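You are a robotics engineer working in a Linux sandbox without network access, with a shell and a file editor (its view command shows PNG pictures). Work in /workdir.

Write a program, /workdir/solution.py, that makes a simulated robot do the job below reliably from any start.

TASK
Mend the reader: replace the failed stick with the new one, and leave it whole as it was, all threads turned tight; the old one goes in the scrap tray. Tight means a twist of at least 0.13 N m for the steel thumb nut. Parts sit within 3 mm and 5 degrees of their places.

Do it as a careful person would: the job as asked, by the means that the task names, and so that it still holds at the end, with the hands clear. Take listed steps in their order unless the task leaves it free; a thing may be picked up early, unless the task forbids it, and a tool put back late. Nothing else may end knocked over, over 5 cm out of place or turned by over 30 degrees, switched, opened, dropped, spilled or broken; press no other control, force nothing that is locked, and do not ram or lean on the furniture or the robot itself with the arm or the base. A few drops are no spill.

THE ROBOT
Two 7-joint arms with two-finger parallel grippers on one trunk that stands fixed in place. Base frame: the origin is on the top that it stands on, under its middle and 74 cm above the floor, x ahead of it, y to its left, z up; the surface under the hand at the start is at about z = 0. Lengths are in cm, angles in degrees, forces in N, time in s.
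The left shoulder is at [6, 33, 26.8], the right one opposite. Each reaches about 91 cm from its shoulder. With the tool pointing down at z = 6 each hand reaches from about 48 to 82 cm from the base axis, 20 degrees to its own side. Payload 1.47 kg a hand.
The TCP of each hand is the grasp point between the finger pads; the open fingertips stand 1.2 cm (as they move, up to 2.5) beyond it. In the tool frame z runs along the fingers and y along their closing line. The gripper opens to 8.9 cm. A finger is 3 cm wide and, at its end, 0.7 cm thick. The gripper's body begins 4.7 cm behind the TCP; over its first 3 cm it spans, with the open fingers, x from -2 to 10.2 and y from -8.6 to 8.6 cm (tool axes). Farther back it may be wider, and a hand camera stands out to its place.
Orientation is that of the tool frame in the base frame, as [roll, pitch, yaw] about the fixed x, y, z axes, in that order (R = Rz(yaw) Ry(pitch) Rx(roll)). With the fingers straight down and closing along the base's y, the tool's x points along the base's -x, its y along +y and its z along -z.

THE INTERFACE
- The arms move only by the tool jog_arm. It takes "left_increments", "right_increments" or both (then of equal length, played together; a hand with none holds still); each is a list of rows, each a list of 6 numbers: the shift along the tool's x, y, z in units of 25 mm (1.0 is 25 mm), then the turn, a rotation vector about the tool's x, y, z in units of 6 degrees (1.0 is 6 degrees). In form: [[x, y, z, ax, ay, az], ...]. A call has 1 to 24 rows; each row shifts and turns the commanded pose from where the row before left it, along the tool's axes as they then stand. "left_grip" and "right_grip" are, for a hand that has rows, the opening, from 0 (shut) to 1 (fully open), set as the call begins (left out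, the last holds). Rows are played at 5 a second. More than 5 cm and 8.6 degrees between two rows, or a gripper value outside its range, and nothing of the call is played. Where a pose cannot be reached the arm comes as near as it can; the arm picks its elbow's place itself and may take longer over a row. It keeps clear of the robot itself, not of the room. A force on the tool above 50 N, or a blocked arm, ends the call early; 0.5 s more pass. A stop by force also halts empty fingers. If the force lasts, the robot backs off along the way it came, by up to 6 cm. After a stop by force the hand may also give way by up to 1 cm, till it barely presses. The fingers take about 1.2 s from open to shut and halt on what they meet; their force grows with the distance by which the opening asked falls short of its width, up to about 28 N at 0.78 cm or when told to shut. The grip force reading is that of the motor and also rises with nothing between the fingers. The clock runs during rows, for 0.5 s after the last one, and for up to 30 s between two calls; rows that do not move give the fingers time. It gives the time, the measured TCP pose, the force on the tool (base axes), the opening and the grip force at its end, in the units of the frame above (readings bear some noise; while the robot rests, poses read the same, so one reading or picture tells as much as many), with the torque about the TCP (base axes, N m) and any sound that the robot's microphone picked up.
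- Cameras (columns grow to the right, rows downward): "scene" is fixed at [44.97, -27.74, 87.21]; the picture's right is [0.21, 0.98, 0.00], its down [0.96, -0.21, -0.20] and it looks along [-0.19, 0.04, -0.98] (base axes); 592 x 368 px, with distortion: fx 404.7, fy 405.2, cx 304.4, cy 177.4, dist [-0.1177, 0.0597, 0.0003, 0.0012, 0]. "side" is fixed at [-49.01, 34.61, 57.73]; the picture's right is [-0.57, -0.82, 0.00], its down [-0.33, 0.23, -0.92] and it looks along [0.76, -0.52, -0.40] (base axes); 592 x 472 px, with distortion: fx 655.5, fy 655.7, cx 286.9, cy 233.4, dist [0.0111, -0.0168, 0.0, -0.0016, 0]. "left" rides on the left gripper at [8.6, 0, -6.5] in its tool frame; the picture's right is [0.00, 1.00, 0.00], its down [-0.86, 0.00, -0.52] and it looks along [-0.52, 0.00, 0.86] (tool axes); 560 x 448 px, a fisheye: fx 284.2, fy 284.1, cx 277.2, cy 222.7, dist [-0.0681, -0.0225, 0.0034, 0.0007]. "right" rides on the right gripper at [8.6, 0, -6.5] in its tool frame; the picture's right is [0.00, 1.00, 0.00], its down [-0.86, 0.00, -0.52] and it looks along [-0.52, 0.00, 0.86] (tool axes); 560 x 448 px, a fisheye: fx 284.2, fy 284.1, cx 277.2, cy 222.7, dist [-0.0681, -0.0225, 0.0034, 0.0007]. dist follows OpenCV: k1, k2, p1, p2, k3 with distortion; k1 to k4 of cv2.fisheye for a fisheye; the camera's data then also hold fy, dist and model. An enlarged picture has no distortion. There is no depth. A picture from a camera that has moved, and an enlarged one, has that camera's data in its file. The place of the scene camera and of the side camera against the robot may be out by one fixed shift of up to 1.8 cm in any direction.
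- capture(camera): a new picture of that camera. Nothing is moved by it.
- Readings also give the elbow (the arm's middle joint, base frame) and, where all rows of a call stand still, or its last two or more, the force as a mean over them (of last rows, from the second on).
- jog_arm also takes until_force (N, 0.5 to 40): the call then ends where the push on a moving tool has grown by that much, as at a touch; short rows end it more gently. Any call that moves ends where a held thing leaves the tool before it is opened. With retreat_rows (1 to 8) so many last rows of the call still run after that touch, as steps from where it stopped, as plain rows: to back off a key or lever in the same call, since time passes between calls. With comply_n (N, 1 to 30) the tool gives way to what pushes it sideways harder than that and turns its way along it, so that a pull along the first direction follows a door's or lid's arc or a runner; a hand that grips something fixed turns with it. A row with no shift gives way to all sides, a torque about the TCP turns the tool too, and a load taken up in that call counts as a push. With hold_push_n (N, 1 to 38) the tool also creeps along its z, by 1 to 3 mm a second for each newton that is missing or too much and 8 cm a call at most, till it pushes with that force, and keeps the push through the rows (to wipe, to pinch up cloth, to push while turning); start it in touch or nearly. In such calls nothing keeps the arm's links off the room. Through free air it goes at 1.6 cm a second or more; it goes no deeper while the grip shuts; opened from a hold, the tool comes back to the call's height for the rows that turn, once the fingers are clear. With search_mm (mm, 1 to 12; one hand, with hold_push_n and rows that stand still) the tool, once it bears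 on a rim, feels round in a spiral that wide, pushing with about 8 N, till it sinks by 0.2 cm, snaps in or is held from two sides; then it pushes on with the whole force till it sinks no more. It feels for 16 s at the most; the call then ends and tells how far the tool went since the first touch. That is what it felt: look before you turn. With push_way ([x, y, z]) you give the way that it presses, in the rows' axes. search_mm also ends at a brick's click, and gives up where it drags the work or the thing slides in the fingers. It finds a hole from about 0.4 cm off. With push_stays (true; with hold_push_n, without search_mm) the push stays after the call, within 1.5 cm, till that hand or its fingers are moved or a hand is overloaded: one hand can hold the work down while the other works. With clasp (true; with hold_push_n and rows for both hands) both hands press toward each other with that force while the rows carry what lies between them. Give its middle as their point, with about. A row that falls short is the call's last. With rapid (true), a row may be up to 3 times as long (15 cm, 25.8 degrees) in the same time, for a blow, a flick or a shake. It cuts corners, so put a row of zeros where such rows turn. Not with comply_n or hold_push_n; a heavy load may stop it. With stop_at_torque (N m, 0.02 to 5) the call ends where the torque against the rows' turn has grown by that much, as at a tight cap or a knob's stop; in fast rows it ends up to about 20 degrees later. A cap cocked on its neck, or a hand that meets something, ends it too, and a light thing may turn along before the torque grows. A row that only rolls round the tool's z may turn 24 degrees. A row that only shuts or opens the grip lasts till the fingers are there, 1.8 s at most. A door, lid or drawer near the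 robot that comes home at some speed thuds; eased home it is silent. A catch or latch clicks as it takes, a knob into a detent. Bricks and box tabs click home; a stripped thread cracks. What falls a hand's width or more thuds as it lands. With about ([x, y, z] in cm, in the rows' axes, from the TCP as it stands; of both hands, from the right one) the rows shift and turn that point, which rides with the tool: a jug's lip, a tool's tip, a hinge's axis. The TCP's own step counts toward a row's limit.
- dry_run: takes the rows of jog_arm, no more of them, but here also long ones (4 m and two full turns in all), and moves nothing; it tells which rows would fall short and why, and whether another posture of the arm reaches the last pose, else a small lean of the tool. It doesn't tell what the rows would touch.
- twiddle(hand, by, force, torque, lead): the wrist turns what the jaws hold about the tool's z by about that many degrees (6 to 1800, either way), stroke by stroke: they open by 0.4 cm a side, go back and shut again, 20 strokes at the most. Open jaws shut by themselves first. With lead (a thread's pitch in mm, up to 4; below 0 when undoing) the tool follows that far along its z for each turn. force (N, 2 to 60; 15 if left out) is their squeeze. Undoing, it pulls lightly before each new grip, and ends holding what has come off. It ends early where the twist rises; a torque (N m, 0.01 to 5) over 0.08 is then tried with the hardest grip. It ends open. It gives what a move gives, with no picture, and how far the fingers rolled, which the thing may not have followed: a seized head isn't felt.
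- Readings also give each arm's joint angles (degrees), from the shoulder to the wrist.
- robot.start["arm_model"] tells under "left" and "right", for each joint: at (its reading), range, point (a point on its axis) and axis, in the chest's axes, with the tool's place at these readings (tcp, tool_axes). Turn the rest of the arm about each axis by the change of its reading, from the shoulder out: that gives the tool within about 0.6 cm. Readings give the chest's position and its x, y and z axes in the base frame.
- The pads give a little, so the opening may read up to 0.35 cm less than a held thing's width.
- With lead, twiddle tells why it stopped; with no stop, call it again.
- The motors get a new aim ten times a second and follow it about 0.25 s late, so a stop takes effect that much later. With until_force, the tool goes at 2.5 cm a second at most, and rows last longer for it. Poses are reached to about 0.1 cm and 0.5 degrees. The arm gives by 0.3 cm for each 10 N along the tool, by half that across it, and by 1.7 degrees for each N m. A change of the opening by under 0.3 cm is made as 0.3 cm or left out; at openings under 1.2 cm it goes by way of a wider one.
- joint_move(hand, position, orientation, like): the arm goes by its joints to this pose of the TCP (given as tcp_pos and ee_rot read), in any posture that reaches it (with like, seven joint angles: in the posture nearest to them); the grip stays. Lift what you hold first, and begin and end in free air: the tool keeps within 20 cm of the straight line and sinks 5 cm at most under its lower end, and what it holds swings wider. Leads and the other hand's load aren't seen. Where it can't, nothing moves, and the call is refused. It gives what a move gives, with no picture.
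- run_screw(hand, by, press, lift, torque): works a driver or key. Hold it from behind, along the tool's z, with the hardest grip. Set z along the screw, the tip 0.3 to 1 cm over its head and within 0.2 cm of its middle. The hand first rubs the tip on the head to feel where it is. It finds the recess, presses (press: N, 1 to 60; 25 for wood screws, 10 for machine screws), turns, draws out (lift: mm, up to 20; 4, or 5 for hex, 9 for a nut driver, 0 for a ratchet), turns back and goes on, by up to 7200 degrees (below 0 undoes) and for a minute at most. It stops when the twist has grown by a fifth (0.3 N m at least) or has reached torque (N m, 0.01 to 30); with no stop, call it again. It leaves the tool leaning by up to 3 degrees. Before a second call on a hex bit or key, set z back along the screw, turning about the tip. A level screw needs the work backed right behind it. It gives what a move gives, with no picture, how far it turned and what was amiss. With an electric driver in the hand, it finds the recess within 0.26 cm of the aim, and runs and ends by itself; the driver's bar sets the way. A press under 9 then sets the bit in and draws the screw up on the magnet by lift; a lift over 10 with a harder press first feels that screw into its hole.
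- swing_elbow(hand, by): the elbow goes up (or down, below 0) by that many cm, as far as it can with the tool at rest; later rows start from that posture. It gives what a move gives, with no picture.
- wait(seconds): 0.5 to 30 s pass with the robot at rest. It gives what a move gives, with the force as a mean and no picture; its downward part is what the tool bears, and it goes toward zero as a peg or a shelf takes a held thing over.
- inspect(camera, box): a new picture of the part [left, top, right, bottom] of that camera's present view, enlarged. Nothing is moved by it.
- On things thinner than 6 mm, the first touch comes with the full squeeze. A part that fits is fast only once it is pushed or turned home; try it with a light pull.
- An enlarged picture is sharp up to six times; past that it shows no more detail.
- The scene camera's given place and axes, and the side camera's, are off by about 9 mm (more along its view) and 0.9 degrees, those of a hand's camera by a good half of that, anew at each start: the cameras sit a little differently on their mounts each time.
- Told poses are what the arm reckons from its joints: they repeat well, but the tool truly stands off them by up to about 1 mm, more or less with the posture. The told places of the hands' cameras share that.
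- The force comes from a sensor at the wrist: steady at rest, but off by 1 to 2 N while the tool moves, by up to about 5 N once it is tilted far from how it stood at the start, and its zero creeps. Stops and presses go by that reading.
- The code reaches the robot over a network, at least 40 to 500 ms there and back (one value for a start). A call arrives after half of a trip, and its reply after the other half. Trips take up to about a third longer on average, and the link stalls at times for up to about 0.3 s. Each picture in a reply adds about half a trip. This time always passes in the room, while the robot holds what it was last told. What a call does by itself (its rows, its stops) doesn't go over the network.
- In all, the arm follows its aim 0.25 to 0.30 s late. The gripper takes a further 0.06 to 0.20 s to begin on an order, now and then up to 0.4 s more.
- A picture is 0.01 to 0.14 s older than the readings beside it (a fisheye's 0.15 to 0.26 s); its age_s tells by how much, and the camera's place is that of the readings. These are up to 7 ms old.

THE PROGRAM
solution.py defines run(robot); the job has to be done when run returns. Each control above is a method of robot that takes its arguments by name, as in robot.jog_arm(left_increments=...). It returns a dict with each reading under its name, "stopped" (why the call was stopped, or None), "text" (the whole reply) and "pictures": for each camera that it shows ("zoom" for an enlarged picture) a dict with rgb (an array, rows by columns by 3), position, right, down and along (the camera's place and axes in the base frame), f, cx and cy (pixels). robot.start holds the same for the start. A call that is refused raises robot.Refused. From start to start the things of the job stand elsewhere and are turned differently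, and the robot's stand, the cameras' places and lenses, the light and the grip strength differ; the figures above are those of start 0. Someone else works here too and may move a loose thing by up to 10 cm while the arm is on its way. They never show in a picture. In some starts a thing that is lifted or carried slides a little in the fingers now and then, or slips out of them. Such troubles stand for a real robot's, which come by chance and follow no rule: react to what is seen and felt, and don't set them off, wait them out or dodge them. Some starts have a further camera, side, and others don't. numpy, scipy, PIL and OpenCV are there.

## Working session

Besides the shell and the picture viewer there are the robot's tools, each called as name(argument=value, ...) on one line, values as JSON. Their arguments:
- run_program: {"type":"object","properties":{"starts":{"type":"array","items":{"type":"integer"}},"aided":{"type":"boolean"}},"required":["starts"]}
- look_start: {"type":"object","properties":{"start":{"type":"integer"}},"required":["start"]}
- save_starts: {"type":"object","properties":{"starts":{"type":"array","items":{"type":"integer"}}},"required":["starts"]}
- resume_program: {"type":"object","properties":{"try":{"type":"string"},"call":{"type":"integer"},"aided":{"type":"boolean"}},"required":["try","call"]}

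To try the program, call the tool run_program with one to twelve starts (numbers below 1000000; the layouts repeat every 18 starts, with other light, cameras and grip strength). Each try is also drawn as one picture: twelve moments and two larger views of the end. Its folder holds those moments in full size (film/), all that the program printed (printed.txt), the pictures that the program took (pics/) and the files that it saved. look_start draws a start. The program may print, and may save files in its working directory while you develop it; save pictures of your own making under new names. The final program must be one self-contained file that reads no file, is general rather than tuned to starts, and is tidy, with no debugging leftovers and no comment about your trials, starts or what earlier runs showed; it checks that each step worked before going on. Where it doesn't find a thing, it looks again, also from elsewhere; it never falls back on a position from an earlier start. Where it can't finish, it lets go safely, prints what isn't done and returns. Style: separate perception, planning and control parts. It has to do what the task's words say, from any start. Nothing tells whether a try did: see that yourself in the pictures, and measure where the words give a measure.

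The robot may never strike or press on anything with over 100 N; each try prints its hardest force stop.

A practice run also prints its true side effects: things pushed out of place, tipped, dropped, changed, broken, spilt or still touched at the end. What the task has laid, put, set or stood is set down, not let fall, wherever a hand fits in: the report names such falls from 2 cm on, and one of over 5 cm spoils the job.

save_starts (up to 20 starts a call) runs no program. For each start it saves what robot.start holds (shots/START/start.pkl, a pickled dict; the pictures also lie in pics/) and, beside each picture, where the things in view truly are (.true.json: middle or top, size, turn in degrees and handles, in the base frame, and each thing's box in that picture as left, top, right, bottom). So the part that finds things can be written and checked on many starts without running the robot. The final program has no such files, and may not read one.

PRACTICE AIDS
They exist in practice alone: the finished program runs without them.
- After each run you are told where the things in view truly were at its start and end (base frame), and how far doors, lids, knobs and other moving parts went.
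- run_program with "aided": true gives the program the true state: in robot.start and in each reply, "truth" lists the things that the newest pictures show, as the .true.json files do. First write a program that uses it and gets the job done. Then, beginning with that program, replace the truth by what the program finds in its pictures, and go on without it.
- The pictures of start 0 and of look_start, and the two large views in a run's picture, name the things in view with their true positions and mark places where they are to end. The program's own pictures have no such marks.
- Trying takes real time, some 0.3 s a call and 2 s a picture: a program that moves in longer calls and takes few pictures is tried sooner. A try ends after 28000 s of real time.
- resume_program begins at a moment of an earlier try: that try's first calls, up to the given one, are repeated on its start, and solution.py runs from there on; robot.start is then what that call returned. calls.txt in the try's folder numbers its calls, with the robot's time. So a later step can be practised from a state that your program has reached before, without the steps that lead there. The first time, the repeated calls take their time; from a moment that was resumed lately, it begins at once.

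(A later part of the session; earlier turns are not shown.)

```bash
cd /workdir; cat src/27_world.py src/30_arms.py src/33_planner.py
```

```text
Place = collections.namedtuple("Place", "parent offset cost", defaults=[0.0])    # where a part may be put


class World:
    """Where everything is.  Each thing stands on the table or rides on another thing or a hand."""

    def __init__(self):
        self.places = {}

    def put(self, name, pose, parent=None):
        """Notes a thing's pose, given in its parent's frame if it has one."""
        self.places[name] = parent, pose

    def at(self, place):
        parent, offset = place[:2]
        return offset if parent is None else self.pose(parent) @ offset

    def pose(self, name):
        return self.at(self.places[name])

    def knows(self, name):
        return name in self.places and (self.parent(name) is None or self.knows(self.parent(name)))

    def parent(self, name):
        return self.places[name][0]

    def offset(self, name):
        return self.places[name][1]

    def riders(self, name):
        return [rider for rider, (parent, _) in self.places.items() if parent == name]

    def root(self, name):
        parent = self.parent(name)
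        return name if parent is None else self.root(parent)

    def things(self, without=()):
        return [name for name in self.places if name in SHAPES and name not in without and self.knows(name)]

    def shape(self, name):
        """A thing's shape together with all that rides on it."""
        whole = copy.deepcopy(SHAPES[name])
        for rider in self.riders(name):
            whole.add(SHAPES[rider], self.offset(rider))
        return whole

    def solids(self, without=()):
        return [solid.moved(self.pose(name)) for name in self.things(without) for solid in SHAPES[name].solids]


class Floor:
    """A map of the table from above: where it is bare and how high the other things may stand."""

    SLOPE, LOW_THINGS, TALL_THINGS = 2.6, 11.5, 27.0

    def __init__(self):
        self.grid = Grid((-12, -85), (80, 60), 0.4)
        self.forget()

    def forget(self):
        self.known = np.zeros(self.grid.shape, bool)
        self.clutter = np.zeros(self.grid.shape, bool)
        self.heights = np.zeros(self.grid.shape, np.float32)

    def update(self, view, world):
        """Takes in what an overhead view shows of the table between the known things."""
        grid = self.grid
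        colours, seen = grid.picture(view, 0.0)
        hidden = np.zeros(grid.shape, np.uint8)
        for name in world.things():
            corners = carry(world.pose(name), SHAPES[name].corners())
            cast = view.eye + (corners - view.eye) * view.eye[2] / (view.eye[2] - corners[:, 2:])
            grid.fill(hidden, np.vstack([corners, cast]), 1)
        seen &= grid.grown(hidden, 1.6) == 0
        near = seen & (np.linalg.norm(grid.points() - place_of(world.pose("reader")), axis=2) < 22)
        if near.sum() < 500:
            return
        marked, bright = self.marks(colours, near)
        filled = grid.closed(marked & seen, 8) & bright & seen      # blank paper between printed marks
        closed = grid.closed(marked & seen | filled, 2.8)
        self.clutter[seen] = closed[seen]
        self.known |= seen
        paper = cv2.GaussianBlur(filled.astype(np.float32), (0, 0), 3.5 / grid.step) > 0.5
        limit = np.where(grid.grown(paper, 4) > 0, self.TALL_THINGS, self.LOW_THINGS)
        heights = np.minimum(self.clutter * (1.5 + self.SLOPE * self.depth(self.clutter)), limit)
        self.heights[seen] = heights[seen]

    def marks(self, colours, near):
        """Which cells look like neither table nor mat, and which are bright."""
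        logs = np.log(colours + 12)
        warmth, greenness = logs[..., 0] - logs[..., 2], logs[..., 1] - logs[..., [0, 2]].mean(2)
        warmth = warmth - np.percentile(warmth[near], 55)
        greenness = greenness - np.median(greenness[near])
        light = logs.mean(2) - np.percentile(logs.mean(2)[near], 35)
        strokes = cv2.morphologyEx(light.astype(np.float32), cv2.MORPH_BLACKHAT, self.grid.disc(1.2))
        marked = (warmth > 0.2) | (warmth < -0.62) | (np.abs(greenness) > 0.12) | (light < -0.8) | (strokes > 0.17)
        return marked, (light > 0.1) & (np.abs(warmth) < 0.2)

    def block(self, points):
        """Notes that something stands under these points."""
        layer = np.zeros(self.grid.shape, np.float32)
        self.grid.fill(layer, points, 1)
        self.clutter |= layer > 0

    def depth(self, mask):
        """How far each cell lies inside the mask."""
        return self.grid.step * cv2.distanceTransform(mask.astype(np.uint8), cv2.DIST_L2, 5)

    def terrain(self, world, without=()):
        """The height of all that stands on the table."""
        heights = self.heights.copy()
        for name in world.things(without):
            if world.root(name) not in HANDS:
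                corners, layer = carry(world.pose(name), SHAPES[name].corners()), np.zeros_like(heights)
                self.grid.fill(layer, corners, corners[:, 2].max())
                heights = np.maximum(heights, layer)
        return heights


# ======================================================================================
# Planning
# ======================================================================================

# The robot as spheres.  Arm: (joint, {joint: cm along its axis}, radius).  Others: (x, y, z, radius).
COLUMN = [(0, {0: -24}, 6.3), (0, {0: -16}, 5.3), (0, {0: -8}, 5.6)]
UPPER_ARM = [(0, {}, 5.3), (0, {1: 7.5}, 5.3), (0, {1: 7.5, 2: 10}, 5.3), (0, {2: 12}, 5.3), (0, {2: 20}, 5.0)]
FOREARM = [(2, {}, 5.0), (3, {}, 5.0), (3, {3: -6.5}, 5.0), (4, {4: -34, 3: -5}, 5.0), (4, {4: -29}, 5.0),
           (4, {4: -22}, 4.7), (4, {4: -15}, 4.7), (4, {4: -8, 5: -5}, 4.0)]
WRIST = [(4, {5: -6.5}, 4.5), (4, {}, 4.7), (6, {6: -9}, 4.5), (6, {6: -3}, 4.3)]
HAND = np.array([(0, 0, -11, 5.3), (0, 0, -5.5, 5.5), (0, 0, 0, 2.5), (9.3, 0, -8.6, 2.8), (-4.5, 0, -10.6, 2.8)])
MAST = np.array([(0, 0, 4, 5.5), (4.5, 0, 9.3, 3.5), (-7, 0, 9.3, 4.5)]
                + [(-0.22 * (z - 10), 0, z, 2.8) for z in range(12, 66, 5)] + [(-12, 0, 74, 12)])
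HAND_BODY = np.unique(np.vstack([box_edges(box, 2.5) for box in hand_boxes(4.0)[4:-1]]), axis=0)


def gaps(first, second):
    """The least gap between two sets of spheres (..., n, 4) and (..., m, 4)."""
    first, second = first[..., :, None, :], second[..., None, :, :]
    between_middles = np.linalg.norm(first[..., :3] - second[..., :3], axis=-1)
    return (between_middles - first[..., 3] - second[..., 3]).min((-1, -2))


def tightness(room, enough, none):
    """A cost that is 0 with enough room, 1 with none, and grows on from there."""
    return np.maximum((enough - room) / (enough - none), 0) ** 2


class Chain:
    """An arm's kinematics, for many postures (n, 7) at once."""

    def __init__(self, model, chest):
        self.at, (self.low, self.high) = np.array(model["at"]), np.array(model["range"]).T
        self.points = np.array(model["point"]) + chest
        self.axes = unit(np.array(model["axis"]))
        self.side = np.sign(self.axes[0, 2])    # one arm is the other's mirror image
        self.tool = shift(*(np.array(model["tcp"]) + chest))
        self.tool[:3, :3] = Rotation.from_matrix(np.transpose(model["tool_axes"])).as_matrix()
        self.shoulder = self.points[0]

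    def forward(self, joints):
        """The tool poses, and a point and an axis for each joint."""
        pose = np.tile(np.eye(4), (len(joints), 1, 1))
        points, axes = [], []
        for point, axis, angles in zip(self.points, self.axes, np.radians(joints - self.at).T):
            points.append(pose[:, :3, :3] @ point + pose[:, :3, 3])
            axes.append(pose[:, :3, :3] @ axis)
            cross = np.cross(np.eye(3), axis)
            link = np.tile(np.eye(4), (len(joints), 1, 1))
            link[:, :3, :3] += np.multiply.outer(np.sin(angles), cross)
            link[:, :3, :3] += np.multiply.outer(1 - np.cos(angles), cross @ cross)
            link[:, :3, 3] = point - link[:, :3, :3] @ point
            pose = pose @ link
        return pose @ self.tool, np.stack(points, 1), np.stack(axes, 1)

    @staticmethod
    def jacobian(tools, points, axes):
        return np.concatenate([np.cross(axes, tools[:, None, :3, 3] - points) / 25, axes], 2).transpose(0, 2, 1)

    def solve(self, joints, goals, steps, free=False):
        """Moves the postures toward the goals; also gives how far they miss, in cm.

        free: the joints may pass their limits on the way, as when a posture is sought afresh.
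        """
        for step in range(steps + 1):
            tools, points, axes = self.forward(joints)
            turns = Rotation.from_matrix(goals[:, :3, :3] @ tools[:, :3, :3].transpose(0, 2, 1)).as_rotvec()
            errors = np.c_[(goals[:, :3, 3] - tools[:, :3, 3]) / 25, turns]
            if step == steps:
                return joints, 25 * np.linalg.norm(errors, axis=1)
            rates = self.jacobian(tools, points, axes)
            if not free:
                rates = rates * ramp(np.minimum(joints - self.low, self.high - joints), -3, 12)[:, None] ** 0.5
            square = rates @ rates.transpose(0, 2, 1) + 1e-3 * np.eye(6)
            change = np.degrees(rates.transpose(0, 2, 1) @ np.linalg.solve(square, errors[..., None]))[..., 0]
            joints = joints + change * np.minimum(1, 35 / (np.abs(change).max(1, keepdims=True) + 1e-9))
            joints = wrap(joints - 2) + 2 if free else np.clip(joints, self.low, self.high)

    def seeds(self, goals, count, random):
        """Postures, elbow up, from which to seek each goal: (goals, count, 7)."""
        bearing = np.degrees(np.arctan2(*(goals[:, 1::-1, 3] - self.shoulder[1::-1]).T))
        seeds = random.uniform([-50, -30, -70, 60, -175, -40, -175], [50, 60, 70, 165, 175, 110, 175],
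                               (len(goals), count, 7))
        seeds[:, ::2, 4] /= 4
        seeds[..., 0] += self.side * bearing[:, None]
        return seeds

    def spheres(self, tools, points, axes):
        arm = [np.c_[points[:, joint] + sum(self.side * length * axes[:, k] for k, length in along.items()),
                     np.full(len(tools), radius)] for joint, along, radius in COLUMN + UPPER_ARM + FOREARM + WRIST]
        hand = [np.c_[tools[:, :3, :3] @ sphere[:3] + tools[:, :3, 3], np.full(len(tools), sphere[3])]
                for sphere in HAND]
        return np.stack(arm + hand, 1)

    def body(self, joints):
        return self.spheres(*self.forward(np.array([joints], float)))[0]


def sweeps(shoulder, starts, goals, count):
    """Paths from starts to goals that arc about the shoulder: (2, n, count, 4, 4).

    The first set spins the tool the shorter way against the arm, the second the other way.
    """
    def polar(poses):
        x, y = (poses[:, :2, 3] - shoulder[:2]).T
        return np.c_[np.hypot(x, y), np.degrees(np.arctan2(y, x)), poses[:, 2, 3]]

    def heading(poses):
        return np.degrees(np.arctan2(poses[:, 1, 0], poses[:, 0, 0]))

    def about_z(angles):
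        return Rotation.from_rotvec(np.outer(np.radians(angles), [0, 0, 1]))

    first, change = polar(starts), polar(goals) - polar(starts)
    short = wrap(heading(goals) - heading(starts) - change[:, 1])
    begin, end = Rotation.from_matrix(starts[:, :3, :3]), Rotation.from_matrix(goals[:, :3, :3])
    lean = ((about_z(change[:, 1] + short) * begin).inv() * end).as_rotvec()
    paths = np.tile(np.eye(4), (2, len(starts), count, 1, 1))
    for k, share in enumerate(np.linspace(0, 1, count)):
        radius, bearing, z = (first + share * change).T
        paths[:, :, k, :3, 3] = np.c_[shoulder[0] + radius * np.cos(np.radians(bearing)),
                                      shoulder[1] + radius * np.sin(np.radians(bearing)), z]
        for way, spin in enumerate((short, short - np.where(short > 0, 360, -360))):
            rotation = about_z(share * (change[:, 1] + spin)) * begin * Rotation.from_rotvec(share * lean)
            paths[way, :, k, :3, :3] = rotation.as_matrix()
    return paths


def lifted(poses, height):
    """The poses, raised to this height where they are lower."""
    poses = np.array(poses)
    poses[..., 2, 3] = np.maximum(poses[..., 2, 3], height)
    return poses


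def hand_gap(first, first_opening, second, second_opening):
    """The least distance between two hands, near enough."""
    def one_way(pose, opening, other, other_opening):
        points = carry(inverse(other) @ pose, hand_points(opening))
        return min(Solid.box(*box).distance(points).min() for box in hand_boxes(other_opening))

    return min(one_way(first, first_opening, second, second_opening),
               one_way(second, second_opening, first, first_opening))


class Planner:
    """Chooses hands, postures and paths.  A cost under 2 is easy, one over 10 is not to be tried."""

    JUMP, IMPOSSIBLE = 3.0, 25.0    # the costs of a move by joints, and beyond which nothing is tried
    SAFE_HEIGHT = 34.0              # over everything on the table
    STRAY_HEIGHT = 2.4              # of a loose thing that may have been moved unseen

    def __init__(self, arms, world, floor):
        self.arms, self.world, self.floor = arms, world, floor
        self.random = np.random.default_rng(0)
        self.ground = self.wide_ground = None
        self.refresh()
        self.resting = {hand: arms[hand].chain.body(self.postures(hand, [self.rest_pose(hand)], MAST)[0][0])
                        for hand in HANDS}

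    def refresh(self):
        terrain = self.floor.terrain(self.world)
        self.ground, self.wide_ground = self.floor.grid.grown(terrain, 0.8), self.floor.grid.grown(terrain, 4)

    def rest_pose(self, hand):
        """Behind the shoulder, where neither the arm nor its shoulder is in the way."""
        chain = self.arms[hand].chain
        return (shift(*chain.shoulder[:2], self.SAFE_HEIGHT) @ turn(z=-150 * chain.side) @ shift(33)
                @ pointing_down(0))

    def obstacles(self, hand, other_at_rest=True):
        other = self.arms[other_hand(hand)]
        return np.vstack([MAST, self.resting[other.name] if other_at_rest else other.chain.body(other.joints)])

    def cost(self, hand, joints, obstacles, swing=0.0):
        """How awkward each posture is; swing is the roll that the wrist must have to spare."""
        chain, grid = self.arms[hand].chain, self.floor.grid
        tools, points, axes = chain.forward(joints)
        room = np.minimum(joints - chain.low, chain.high - joints)
        room[:, 6] -= swing
        rates = chain.jacobian(tools, points, axes)
        agility = np.sqrt(np.abs(np.linalg.eigvalsh(rates @ rates.transpose(0, 2, 1))[:, 0]))
        spheres = chain.spheres(tools, points, axes)
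        trunk, moving = np.split(spheres, [len(COLUMN + UPPER_ARM)], 1)
        limb = moving[:, :-len(HAND)]
        body = np.einsum("nij,pj->npi", tools[:, :3, :3], HAND_BODY) + tools[:, None, :3, 3]
        over_ground = np.minimum((limb[..., 2] - limb[..., 3] - grid.read(self.wide_ground, limb)).min(1),
                                 (body[..., 2] - grid.read(self.ground, body)).min(1))
        return (2 * tightness(room, 20, 3).sum(1) + 10 * tightness(room, 4, 0).sum(1)
                + 2 * tightness(agility, 0.25, 0.08)
                + 4 * tightness(gaps(spheres[:, len(COLUMN):], obstacles), 4, 0)
                + 4 * tightness(gaps(moving[:, len(FOREARM):], trunk), 4, 0)
                + 3 * tightness(over_ground, 2, -1)
                + 0.4 * (joints[:, 2] / 90) ** 2
                + 5 * ramp(np.abs(joints[:, 4]), 70, 120) + 4 * ramp(joints[:, 5], 18, -6))   # the wrist would flip

    def postures(self, hand, goals, obstacles, swing=0.0, count=20):
        """The best posture for each goal, and its cost."""
        chain, goals = self.arms[hand].chain, np.array(goals)
        seeds = chain.seeds(goals, count, self.random).reshape(-1, 7)
        joints, misses = chain.solve(seeds, np.repeat(goals, count, 0), 14, free=True)
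        costs = (self.cost(hand, joints, obstacles, swing) + 100 * ramp(misses, 0.2, 1)).reshape(-1, count)
        best = costs.argmin(1)
        return joints.reshape(-1, count, 7)[np.arange(len(goals)), best], costs.min(1)

    def follow(self, hand, joints, paths, obstacles, swing=0.0):
        """The cost of following each path (n, count, 4, 4) from each posture, and the postures at the end."""
        chain, worst = self.arms[hand].chain, np.zeros(len(joints))
        begin = self.cost(hand, joints, obstacles)
        for k in range(paths.shape[1]):
            joints, misses = chain.solve(joints, paths[:, k], 3)
            on_the_way = 0.6 * (self.cost(hand, joints, obstacles) - begin) + 100 * ramp(misses, 0.5, 1.5)
            worst = np.maximum(worst, on_the_way)
        return np.maximum(worst, self.cost(hand, joints, obstacles, swing)), joints

    def onward(self, hand, joints, starts, goals, swing=0.0):
        """The cost of going on from each start, in that posture, to its goal, over the low things."""
        paths = sweeps(self.arms[hand].chain.shoulder, lifted(starts, 10), lifted(goals, 10), 10)
        paths = np.concatenate([paths, np.broadcast_to(goals[:, None], (2, len(goals), 1, 4, 4))], 2)
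        costs, _ = self.follow(hand, np.tile(joints, (2, 1)), np.concatenate(paths), self.obstacles(hand), swing)
        return costs.reshape(2, -1).min(0)

    def choose_visit(self, tools, hands=HANDS, swing=0.0, goals=None, goal_swing=0.0, extra=0.0):
        """The hand and the index of the best of these tool poses.

        goals: for each tool pose, the tool poses one of which has to be reached next, with their costs.
        """
        self.refresh()
        tools, choices = np.array(tools), []
        for hand in hands:
            arm = self.arms[hand]
            joints, costs = self.postures(hand, tools, self.obstacles(hand), swing)
            costs = costs + extra + 0.6 * ramp(np.abs(joints - arm.joints).max(1), 30, 180)
            costs += 0.8 * (arm.at_rest and not self.arms[other_hand(hand)].at_rest)
            for index in np.argsort(costs)[:6]:
                later = 0.0
                if goals is not None and costs[index] < self.IMPOSSIBLE:
                    later = self.goal_costs(hand, joints[index], tools[index], *goals(index), goal_swing).min()
                choices.append((costs[index] + later, hand, index))
        cost, hand, index = min(choices)
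        if cost > self.IMPOSSIBLE:
            raise Failure("no hand reaches there")
        return hand, index

    def goal_costs(self, hand, joints, start, goals, extra, swing):
        count = len(goals)
        costs = self.onward(hand, np.tile(joints, (count, 1)), np.tile(start, (count, 1, 1)), goals, swing)
        if costs.min() > 2 * self.JUMP:
            costs = np.minimum(costs, self.postures(hand, goals, self.obstacles(hand), swing)[1] + 2 * self.JUMP)
        return costs + extra

    def choose_goal(self, hand, goals, extra=0.0, swing=0.0):
        """The index of the tool pose that this hand goes on to best."""
        self.refresh()
        arm = self.arms[hand]
        costs = self.goal_costs(hand, arm.joints, arm.pose, np.array(goals), extra, swing)
        if costs.min() > self.IMPOSSIBLE:
            raise Failure(f"the {hand} hand doesn't reach there")
        return costs.argmin()

    def choose_pair(self, holds, works):
        """The holding hand and the indices of the best pair among two lists of (pose, opening, cost)."""
        self.refresh()
        postures = {}
        for hand in HANDS:
            chain, column = self.arms[hand].chain, self.resting[other_hand(hand)][:len(COLUMN) + 1]
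            for role, options in (("hold", holds), ("work", works)):
                joints, costs = self.postures(hand, [option[0] for option in options], np.vstack([MAST, column]))
                postures[hand, role] = chain.spheres(*chain.forward(joints)), costs + [o[2] for o in options]
        ranked = []
        for hand in HANDS:
            (first, first_costs), (second, second_costs) = postures[hand, "hold"], postures[other_hand(hand), "work"]
            limb = -len(HAND)
            room = np.minimum(gaps(first[:, None, :limb], second[None]), gaps(first[:, None], second[None, :, :limb]))
            costs = first_costs[:, None] + second_costs[None] + 4 * tightness(room, 4, 0)
            ranked += [(cost, hand, *pair) for pair, cost in np.ndenumerate(costs)]
        best = (self.IMPOSSIBLE,)
        for cost, hand, hold, work in sorted(ranked):
            if cost >= best[0]:
                break
            gap = hand_gap(*holds[hold][:2], *works[work][:2])
            best = min(best, (cost + 6 * tightness(gap, 1.8, 0.7), hand, hold, work))
        if len(best) == 1:
            raise Failure("the hands can't work there together")
        return best[1:]

    def calibration_poses(self, hand, reader):
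        """Five tool poses over the reader, spread in roll and place, that the hand reaches with ease."""
        self.refresh()
        outward = place_of(reader)[:2] - self.arms[hand].chain.shoulder[:2]
        reach = np.linalg.norm(outward)
        middle = place_of(reader)[:2] + outward / reach * np.clip(np.clip(reach, 34, 60) - reach, -8, 8)
        pattern = [shift(y=aside) @ pointing_down(roll) for roll, aside in ((-60, 0), (-10, 6), (0, 0), (10, -6), (60, 0))]
        bearing = np.degrees(np.arctan2(outward[1], outward[0]))
        sets = np.array([[flat(*middle, 14, bearing + azimuth) @ pose for pose in pattern] for azimuth in (0, -45, 45)])
        costs = self.postures(hand, np.concatenate(sets), self.obstacles(hand))[1].reshape(len(sets), -1)
        return sets[(costs.max(1) + [0, 0.5, 0.5]).argmin()]

    def clear_height(self, hand, path):
        """The tool height at which the hand and its load pass over all things along the path."""
        points = [hand_points(self.arms[hand].opening)]
        for name in self.world.riders(hand):
            points += [carry(self.world.offset(name), points) for points in (SHAPES[name].points, SHAPES[name].corners())]
        points = np.einsum("nij,pj->npi", path[:, :3, :3], np.vstack(points))
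        ground = np.maximum(self.floor.grid.read(self.ground, points + path[:, None, :3, 3]), self.STRAY_HEIGHT)
        return (ground - points[..., 2]).max() + 1.0

    def station(self, hand, pose):
        """An upright tool pose high over this one, at an easy distance from the shoulder."""
        shoulder = self.arms[hand].chain.shoulder[:2]
        outward = pose[:2, 3] - shoulder
        place = shoulder + unit(outward) * np.clip(np.linalg.norm(outward), 30, 48)
        return shift(*place, self.SAFE_HEIGHT) @ pointing_down(yaw_of(pose))

    def approach(self, hand, goal, swing=0.0):
        """The station over a goal, the posture there that leads to the goal's best, and the cost of that."""
        obstacles, station = self.obstacles(hand, other_at_rest=False), self.station(hand, goal)
        posture, cost = self.postures(hand, [goal], obstacles, swing, count=60)
        way_up = sweeps(self.arms[hand].chain.shoulder, goal[None], station[None], 16)[0]
        return station, self.follow(hand, posture, way_up, obstacles)[1][0], cost[0]

    def route(self, hand, goal, then, swing=0.0):
        """The best path to the goal after which the pose `then` can follow, and its cost."""
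        self.refresh()
        arm, shoulder = self.arms[hand], self.arms[hand].chain.shoulder
        arcs = []
        for way, direct in enumerate(sweeps(shoulder, arm.pose[None], goal[None], 50)[:, 0]):
            least = self.clear_height(hand, direct)
            arcs += [sweeps(shoulder, lifted([arm.pose], height), lifted([goal], height), 37)[way, 0]
                     for height in (least, least + 10, self.SAFE_HEIGHT + 8)]
        paths = np.array([[*arc[::2], (arc[-1] + goal) / 2, goal, then] for arc in arcs])
        costs, _ = self.follow(hand, np.tile(arm.joints, (len(paths), 1)), paths,
                               self.obstacles(hand, other_at_rest=False), swing)
        costs += np.tile([0, 0.7, 1.4], 2) + np.repeat([0, 0.5], 3)
        arc = arcs[costs.argmin()]
        length, angle = np.sum([apart(*pair) for pair in zip(arc, arc[1:])], 0)
        rows = max(length / 3.2, angle / 7)
        arc = arc[::next((skip for skip in (36, 18, 12, 9, 6, 4, 3, 2) if 36 / skip >= rows), 1)]
        return [arc[0], *arc, arc[-1], goal], costs.min() + 8 * ramp(length, 60, 100)
```

```bash
cd /workdir; cat src/36_grasps.py src/40_arm.py src/43_scout.py
```

```text
Grasp = collections.namedtuple("Grasp", "height width opening back tilts")
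NUT_GRASP = Grasp(height=0.33, width=2.1, opening=3.2, back=0.0, tilts=(0,))
STICK_GRASP = Grasp(height=0.18, width=2.2, opening=3.2, back=0.0, tilts=(0, -14, 14))
GRASPS = {"hood": Grasp(height=1.1, width=4.8, opening=6.2, back=0.0, tilts=(0, -18, 18)),
          "heat sink": Grasp(height=0.25, width=4.4, opening=6.0, back=0.0, tilts=(0, -14, 14)),
          "plug": Grasp(height=0.22, width=1.47, opening=2.6, back=0.35, tilts=(0, -15, 15)),
          "first nut": NUT_GRASP, "second nut": NUT_GRASP, "old stick": STICK_GRASP, "new stick": STICK_GRASP}
FINGER_HALF_WIDTH = 1.5


def grasp_pose(grasp, azimuth, tilt):
    """The tool in a part's frame: jaws across the azimuth, the fingers' lowest corner at the grasp's height."""
    height = grasp.height + FINGER_HALF_WIDTH * np.sin(np.radians(abs(tilt)))
    return shift(-grasp.back, 0, height) @ pointing_down(azimuth, tilt) @ shift(z=-finger_reach(grasp.width))


def grasps_of(name, azimuths=(0, 180)):
    """The ways to hold a part, each with a cost."""
    grasp = GRASPS[name]
    return [(grasp_pose(grasp, azimuth, tilt), 1.0 * (tilt != 0) + abs(wrap(2 * azimuth)) / 100)
            for azimuth in azimuths for tilt in grasp.tilts]


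def presses(spot, sides, tilts):
    """Ways to put shut fingers on a spot of the reader, the wrist leaning to a side: (tool, opening, cost)."""
    tip = np.array([(x, y, finger_reach(0)) for x in (-FINGER_HALF_WIDTH, FINGER_HALF_WIDTH) for y in (-0.7, 0.7)])
    fingers = np.vstack([box_edges(box, 0.3) for box in hand_boxes(0)[:4]])
    options = []
    for side, tilt, azimuth in itertools.product(sides, tilts, range(0, 360, 45)):
        pose = turn(z=side) @ turn(y=tilt) @ pointing_down(azimuth)
        corners = carry(pose, tip)
        lowest = corners[corners[:, 2] < corners[:, 2].min() + 0.01].mean(0)
        pose = shift(*(spot - lowest)) @ pose
        if min(solid.distance(carry(pose, fingers)).min() for solid in SHAPES["reader"].solids[1:]) > 0.25:
            options.append((pose, 0.0, (tilt - tilts[0]) / 30 + 0.4 * (azimuth % 90 != 0)))
    return options


def stick_presses():
    """Ways to hold the reader down by its stick, leaning away from the plug."""
    top = SEATS["old stick"][2, 3] + STICK_HEIGHT
    return [(pose, opening, cost + 0.3 * (x - 1.8)) for x in (1.8, 2.9)
            for pose, opening, cost in presses((x, 0, top), (-70, -35, 0, 35, 70), (18, 27, 36))]


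def plate_presses():
    """Ways to hold the reader down by a corner of its plate, leaning away from the bay."""
    return [press for end, edge in itertools.product((-1, 1), (-1, 1))
            for press in presses((8.5 * end, 2.2 * edge, PLATE_TOP),
                                 edge * (90 - end * np.array([0, 45, 90])), (10, 20, 30))]


class Parking:
    """Finds places on the bare table for the parts that come off."""

    def __init__(self, arms, world, floor):
        self.world, self.floor = world, floor
        self.shoulders = np.array([arm.chain.shoulder[:2] for arm in arms.values()])

    @staticmethod
    def footprint(name):
        reach = GRASPS[name].opening / 2 + 1.2
        fingers = box_edges(((-1.6, 1.6), (-reach, reach), (0, 0)), 1.5)
        corners = SHAPES[name].corners()
        body = box_edges([(low, high) for low, high in zip(corners.min(0), corners.max(0) * [1, 1, 0])], 1.5)
        return np.unique(np.vstack([fingers, body]), axis=0)

    def ranked(self, name, blocked):
        """All poses with room for the part, the best first, and their costs."""
        grid, reader = self.floor.grid, self.world.pose("reader")
        room = self.floor.depth(blocked == 0)
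        places = Grid(place_of(reader) - 38, place_of(reader) + 38, 1.5).points().reshape(-1, 3)
        places = places[grid.read(room, places) > 2]
        reach = np.linalg.norm(places[:, None, :2] - self.shoulders, axis=2)
        far = (0.05 * np.linalg.norm(places - place_of(reader), axis=1)
               + 2 * (tightness(reach, 28, 20) + tightness(reach, 60, 70)).min(1))
        poses, costs = [], []
        for yaw in range(-180, 180, 15 if SHAPES[name].repeat else 60):
            rotation = turn(z=yaw_of(reader) + yaw)
            gap = grid.read(room, places[:, None] + carry(rotation, self.footprint(name))).min(1)
            poses += [shift(*place) @ rotation for place in places[gap > 0.7]]
            costs += list((far + 2 * tightness(gap, 3, 0.7) + abs(yaw) / 300)[gap > 0.7])
        if not poses:
            raise Failure(f"there is no room to put the {name} down")
        order = np.argsort(costs)
        return np.array(poses)[order], np.array(costs)[order]

    def places(self, name, count=50):
        """A spread of good places for a part that leave room for the covers still to come off."""
        floor = self.floor
        blocked = (~floor.known | floor.clutter | (floor.terrain(self.world) > 0)).astype(np.float32)
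        for later in ("heat sink", "hood"):
            if later != name and self.world.parent(later) == "reader":
                best = self.ranked(later, blocked)[0][0]
                floor.grid.fill(blocked, carry(best, 1.08 * SHAPES[later].corners()), 1)
        poses, costs = self.ranked(name, blocked)
        chosen, left = [], np.ones(len(poses), bool)
        while left.any() and len(chosen) < count:
            chosen.append(left.argmax())
            offsets = poses - poses[chosen[-1]]
            left &= (np.linalg.norm(offsets[:, :2, 3], axis=1) > 5) | (np.linalg.norm(offsets[:, :2, 0], axis=1) > 0.7)
        return [Place(None, poses[k], costs[k]) for k in chosen]


# ======================================================================================
# Control
# ======================================================================================

STILL, UP = np.zeros(6), np.array([0.0, 0.0, 1.0])


class Arm:
    """One arm with its gripper and camera.

    pose is where the tool is read to be.  aim is where it was told to be, which is what rows start from;
    the two differ by the arm's give while it is strained by a push or pull.
    """

    ROW_UNITS, FULL_OPENING = np.array([2.5, 2.5, 2.5, 6, 6, 6]), 8.9

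    def __init__(self, robot, name, world):
        self.robot, self.name, self.world = robot, name, world
        self.chain = Chain(robot.start["arm_model"][name], robot.start["chest position"])
        self.camera = Camera(robot, name)
        self.at_rest = self.strained = False
        self.read(robot.start)
        self.aim, self.free_force = self.pose, self.force
        self.mount = inverse(self.pose) @ self.camera.first.pose

    def read(self, reply):
        self.pose = shift(*reply[f"{self.name}_tcp_pos"])
        self.pose[:3, :3] = Rotation.from_euler("xyz", reply[f"{self.name}_ee_rot"], degrees=True).as_matrix()
        self.joints = np.array(reply[f"{self.name}_joint angles"])
        self.force, self.torque = np.array(reply[f"{self.name}_force"]), np.array(reply[f"{self.name}_wrist_torque"])
        self.opening = reply[f"{self.name}_grip_width"]
        self.heard = reply.get("heard")
        self.world.put(self.name, self.pose)

    @property
    def load(self):
        """The name of the part in the fingers, if any."""
        return next(iter(self.world.riders(self.name)), None)

    def call(self, control, **arguments):
        try:
            reply = getattr(self.robot, control)(**arguments)
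        except self.robot.Refused as refusal:
            raise Failure(f"the robot refused a move ({refusal})") from refusal
        self.read(reply)
        return reply["stopped"]

    def jog(self, steps, opening=None, **options):
        """Plays steps along the tool's axes; gives the reason if they were cut short."""
        options[f"{self.name}_increments"] = (np.array(steps) / self.ROW_UNITS).tolist()
        if opening is not None:
            options[f"{self.name}_grip"] = float(np.clip(opening / self.FULL_OPENING, 0, 1))
        stopped = self.call("jog_arm", **options)
        self.track(functools.reduce(nudge, steps, self.aim), stopped)
        return stopped

    def track(self, aim, stopped):
        """Notes the aim after a move.  The tool stands a little off it by chance, so readings count in part."""
        if self.strained and not stopped:
            self.aim = aim
        elif not stopped and self.is_at(aim, 0.16, 0.8):
            self.aim = nudge(aim, 0.3 * between(aim, self.pose))
        else:
            self.aim = self.pose
        self.feel_load(stopped)

    def feel_load(self, stopped):
        """Raises Dropped if the fingers have closed where the load was."""
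        name = self.load
        if name and stopped:
            self.call("wait", seconds=0.6)
        if name and abs(self.opening - GRASPS[name].width) > 0.4:
            pose = self.world.pose(name)
            self.world.put(name, flat(*place_of(pose)[:2], 0, yaw_of(pose)))
            self.strained = False
            raise Dropped(f"the {name} slipped out of the fingers")

    def grip(self, opening):
        self.jog([STILL], opening)

    def glide(self, poses, pace=3.5, opening=None, **options):
        """Goes straight through the poses at so many cm a row; a pose given twice is a short halt."""
        steps, here = [], self.aim
        for pose in poses:
            distance, angle = apart(here, pose)
            count = int(max(distance / pace, angle / 7.5)) + 1
            way, rotation = (place_of(pose) - place_of(here)) / count, between(here, pose)[3:] / count
            for _ in range(count):
                steps.append(np.r_[way @ here[:3, :3], rotation])
                here = nudge(here, steps[-1])
        steps.append(STILL)
        for first in range(0, len(steps), 24):
            stopped = self.jog(steps[first:first + 24], opening, **options)
            if stopped:
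                return stopped
        return None

    def is_at(self, pose, distance=0.6, angle=2.5):
        return bool(np.all(np.less(apart(self.pose, pose), (distance, angle))))

    def move(self, *poses, pace=3.5):
        """Goes through free air."""
        stopped = self.glide(poses, pace)
        if stopped or not self.is_at(poses[-1], 1.5, 5):
            raise Failure(f"the {self.name} arm did not get there ({stopped or 'out of reach'})")

    def settle(self, pose):
        """Goes to a nearby pose and makes up for the small errors of the move."""
        for _ in range(3):
            if np.any(np.greater(apart(self.aim, pose), (0.035, 0.25))):
                self.move(pose, pace=1.5)

    def feel(self, pose, force, pace):
        """Goes toward a pose until it touches something; tells whether it did."""
        return self.glide([pose], pace, until_force=force) is not None

    def rise(self, height, pace=1.5):
        self.move(raised(self.aim, height), pace=pace)

    def jump(self, pose, posture):
        """Goes by the joints, which can change the arm's posture; tells whether the robot found a way."""
        angles = Rotation.from_matrix(pose[:3, :3]).as_euler("xyz", degrees=True)
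        try:
            stopped = self.call("joint_move", hand=self.name, position=place_of(pose).tolist(),
                                orientation=angles.tolist(), like=np.asarray(posture).tolist())
        except Failure:
            return False
        self.track(pose, stopped)
        return not stopped

    def step_along(self, way, length):
        return np.r_[length * way @ self.pose[:3, :3], 0, 0, 0]

    @property
    def push(self):
        """The force on the tool, less what was read when it was last known to be free."""
        return self.force - self.free_force

    def zero_force(self):
        self.free_force = self.force

    def urge(self, way, limit, travel):
        """Pushes or pulls bit by bit; true once it clicks or has come so far with little force."""
        start, self.strained = place_of(self.pose), True
        for _ in range(30):
            stopped = self.jog([self.step_along(way, 0.07)] * 2 + [STILL])
            resistance = -self.push @ way
            if self.heard:
                return True
            if stopped or resistance > limit or (place_of(self.pose) - start) @ way > travel:
                return not stopped and resistance < 4
        return False

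    def bear(self, force):
        """Leans on what it touches until the tool bears this force; tells whether it does."""
        start, self.strained = place_of(self.pose), True
        for _ in range(14):
            surplus = self.push - force
            if np.linalg.norm(surplus) < 2.5:
                return True
            step = self.step_along(unit(surplus), min(0.013 * np.linalg.norm(surplus), 0.14))
            if self.jog([step, step, STILL]) or np.linalg.norm(place_of(self.pose) - start) > 0.8:
                break
        return False

    def ease(self):
        """Takes the strain off the tool without moving it."""
        self.glide([self.pose], 0.3)
        self.strained = False

    def wiggle(self):
        """Circles on what it touches, pressing lightly, so that a part finds its hole."""
        pressed, self.strained = raised(self.aim, -0.2), True
        rings = np.vstack([polygon(0, 0, radius, 8) for radius in (0.15, 0.26)])
        self.glide([pressed] + [shift(x, y) @ pressed for x, y in rings] + [pressed])
        self.ease()


class Mover:
    """Brings the hands from place to place."""

    def __init__(self, robot):
        self.world, self.floor = World(), Floor()
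        self.arms = {hand: Arm(robot, hand, self.world) for hand in HANDS}
        self.planner = Planner(self.arms, self.world, self.floor)

    def travel(self, arm, goal, then=None, swing=0.0):
        """Goes over all things to the goal, in a posture from which the pose `then` can follow."""
        then = goal if then is None else then
        arm.at_rest = False
        for attempt in range(3):
            path, cost = self.planner.route(arm.name, goal, then, swing)
            station, posture, least = self.planner.approach(arm.name, then, swing)
            if attempt or cost > least + self.planner.JUMP * (2 if arm.load else 1):
                self.regroup(arm, station, posture)
                path, _ = self.planner.route(arm.name, goal, then, swing)
            if self.follow(arm, path):
                return
        raise Failure(f"the {arm.name} arm finds no way there")

    @staticmethod
    def follow(arm, path):
        if arm.is_at(path[-1], 0.15, 0.6):
            return True
        return not arm.glide(path, 2.2 if arm.load else 3.5) and arm.is_at(path[-1])

    def regroup(self, arm, station, posture):
        """Goes up, and by the joints to a posture high over the table."""
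        above = self.planner.station(arm.name, arm.pose)
        self.follow(arm, self.planner.route(arm.name, above, above)[0])
        if not arm.jump(station, posture):
            arm.jump(*self.planner.approach(arm.name, above)[:2])
            if not arm.jump(station, posture):
                self.follow(arm, self.planner.route(arm.name, station, station)[0])
                arm.jump(station, posture)

    def rest(self, arm):
        if not arm.at_rest:
            self.travel(arm, self.planner.rest_pose(arm.name))
            arm.at_rest = True

    def use(self, hand):
        """Gets the other arm out of the way."""
        self.rest(self.arms[other_hand(hand)])
        return self.arms[hand]


class Scout(Mover):
    """Looks for things, moving the cameras where it must."""

    SURE, CLEAR = 0.52, 0.74    # the ratings from which a thing counts as seen, and as seen beyond doubt
    READER_SLACK = (0, 0, 0.15, 0.3, 0.3, 0)

    def __init__(self, robot):
        super().__init__(robot)
        self.overhead = Camera(robot, "scene")
        self.overhead_pose = self.overhead.first.pose

    def view(self, arm, points=None):
        """A view from a hand, or from the overhead camera if there is no arm."""
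        if arm is None:
            spheres = np.vstack([MAST[:-1]] + [each.chain.body(each.joints) for each in self.arms.values()])
            return self.overhead.view(self.overhead_pose, [Ball(ball[:3], ball[3] + 1.5) for ball in spheres], points)
        other = self.arms[other_hand(arm.name)]
        screens = [solid.grown(0.15) for solid in hand_solids(arm.pose, arm.opening)[:5]]
        if not other.at_rest:
            screens += [solid.grown(0.3) for solid in hand_solids(other.pose, other.opening)]
        return arm.camera.view(arm.pose @ arm.mount, screens, points, arm.pose)

    def rate(self, arm, name, guess, focus=None):
        """Looks closely for a thing at about this pose.  Other things, and so its twin, can't be taken for it."""
        world = self.world
        shape = world.shape(name)
        view = self.view(arm, frame_of(shape, guess, 1.2) if focus is None else around(focus, 6.5, 4.2, 1))
        others = [solid.grown(0.15) for solid in world.solids(without=[name, *world.riders(name)])]
        return identify(view, shape, guess, others, self.READER_SLACK if name == "reader" and arm else STILL)

    def sightings(self, arm, name, middle, reach):
        """Searches a whole picture for a thing and rates the likeliest places."""
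        shape = self.world.shape(name)
        for guess in search(self.view(arm), shape, middle, reach):
            if self.world.knows(name):      # of the ways round that look alike, it is the nearest
                change = wrap(yaw_of(self.world.pose(name)) - yaw_of(guess))
                guess = guess @ turn(z=180 * (abs(change) > 90) if shape.repeat else change)
            yield self.rate(arm, name, guess)

    def note(self, name, sightings):
        """Takes the first clear sighting, or else the best; tells whether that was good enough."""
        best = Sighting(self.SURE, None)
        for sighting in sightings:
            best = best_of([best, sighting])
            if best.rating > self.CLEAR:
                break
        if best.pose is not None:
            self.world.put(name, best.pose)
        return best.pose is not None

    def spot(self, arm, name, middle, reach):
        return self.note(name, self.sightings(arm, name, middle, reach))

    def find(self, arm, name):
        """Looks for a thing that is not where it was: nearby, from higher up, then all over the table."""
        last = self.world.pose(name)
        for height in (14, 22, 30):
            if arm.pose[2, 3] < height:
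                arm.glide([lifted(arm.pose, height)])
            if self.spot(arm, name, place_of(last), 14):
                return
        self.discover(name)

    def discover(self, name):
        """Searches the whole table, from above and then with the free hands."""
        for arm in self.arms.values():
            self.rest(arm)
        if self.spot(None, name, (32, -20), 48):
            return
        for arm in (arm for arm in self.arms.values() if not arm.load):
            for bearing, azimuth in ((-35, 60), (20, -100), (20, 90), (65, -110), (65, 60)):
                station = shift(*arm.chain.shoulder[:2], 30) @ turn(z=bearing * arm.chain.side) @ shift(32)
                self.travel(self.use(arm.name), station @ pointing_down(azimuth * arm.chain.side))
                if self.spot(arm, name, place_of(station), 26):
                    return
        raise Failure(f"the {name} is nowhere to be seen")

    def locate(self, arm, name, focus=None):
        """Notes where a thing, with all that rides on it, is now; true if about where it was thought."""
        name = self.world.root(name)
        before = self.world.pose(name)
        here = self.rate(arm, name, flat(*place_of(before)[:2], 0, yaw_of(before)), focus)
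        if not self.note(name, itertools.chain([here], self.sightings(arm, name, place_of(before), 12))):
            self.find(arm, name)
            return False
        distance, angle = apart(before, self.world.pose(name))
        return distance < 1.3 and angle < 8

    def refit(self, arm, name, spans):
        """Looks how a part sits on its parent or in the fingers; tells whether it was seen there."""
        world, shape = self.world, SHAPES[name]
        guess, parent = world.pose(name), world.parent(name)
        view = self.view(arm, frame_of(shape, guess, 0.6))
        slack = (0.03, 0.03, 0.03, 0.3, 0.3, 0.3 * bool(shape.repeat))
        rating, pose = best_fit(view, shape, guess, spans, slack, world.solids(without=[name]))
        if rating > self.SURE:
            world.put(name, inverse(world.pose(parent)) @ pose, parent)
        return rating > self.SURE

    def map_table(self):
        self.floor.update(self.view(None), self.world)

    def align_overhead(self):
        """Corrects the overhead camera's place by the reader, which the hands have measured."""
        measured = self.world.pose("reader")
        if self.spot(None, "reader", place_of(measured), 5):
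            self.overhead_pose = shift(*place_of(measured) - place_of(self.world.pose("reader"))) @ self.overhead_pose
        self.world.put("reader", measured)

    def calibrate(self, arm):
        """Finds how the hand's camera sits on the hand, from five views of the reader."""
        for _ in range(4):
            stations = self.planner.calibration_poses(arm.name, self.world.pose("reader"))
            self.travel(arm, raised(stations[0], 6), stations[0])
            if not self.spot(arm, "reader", place_of(self.world.pose("reader")), 7):
                self.find(arm, "reader")
                continue
            shape, pose = self.world.shape("reader"), self.world.pose("reader")
            views, poses = [], []
            for station in self.planner.calibration_poses(arm.name, pose):
                self.travel(arm, station)
                view = self.view(arm, frame_of(shape, pose, 1.5))
                fit = fit_shape([view], shape, pose, (1.6, 1.6, 1.2, 0, 0, 2.5), (0, 0, 0, 1, 1, 0))
                if fit.found > self.SURE:
                    views.append(view)
                    poses.append(fit.pose)
            if len(views) >= 4:
                mount, pose, miss = fit_mount(views, shape, poses, arm.mount)
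                if miss < 0.9:
                    arm.mount = mount
                    self.world.put("reader", pose)
                    return
        raise Failure(f"the {arm.name} camera could not be calibrated")
```

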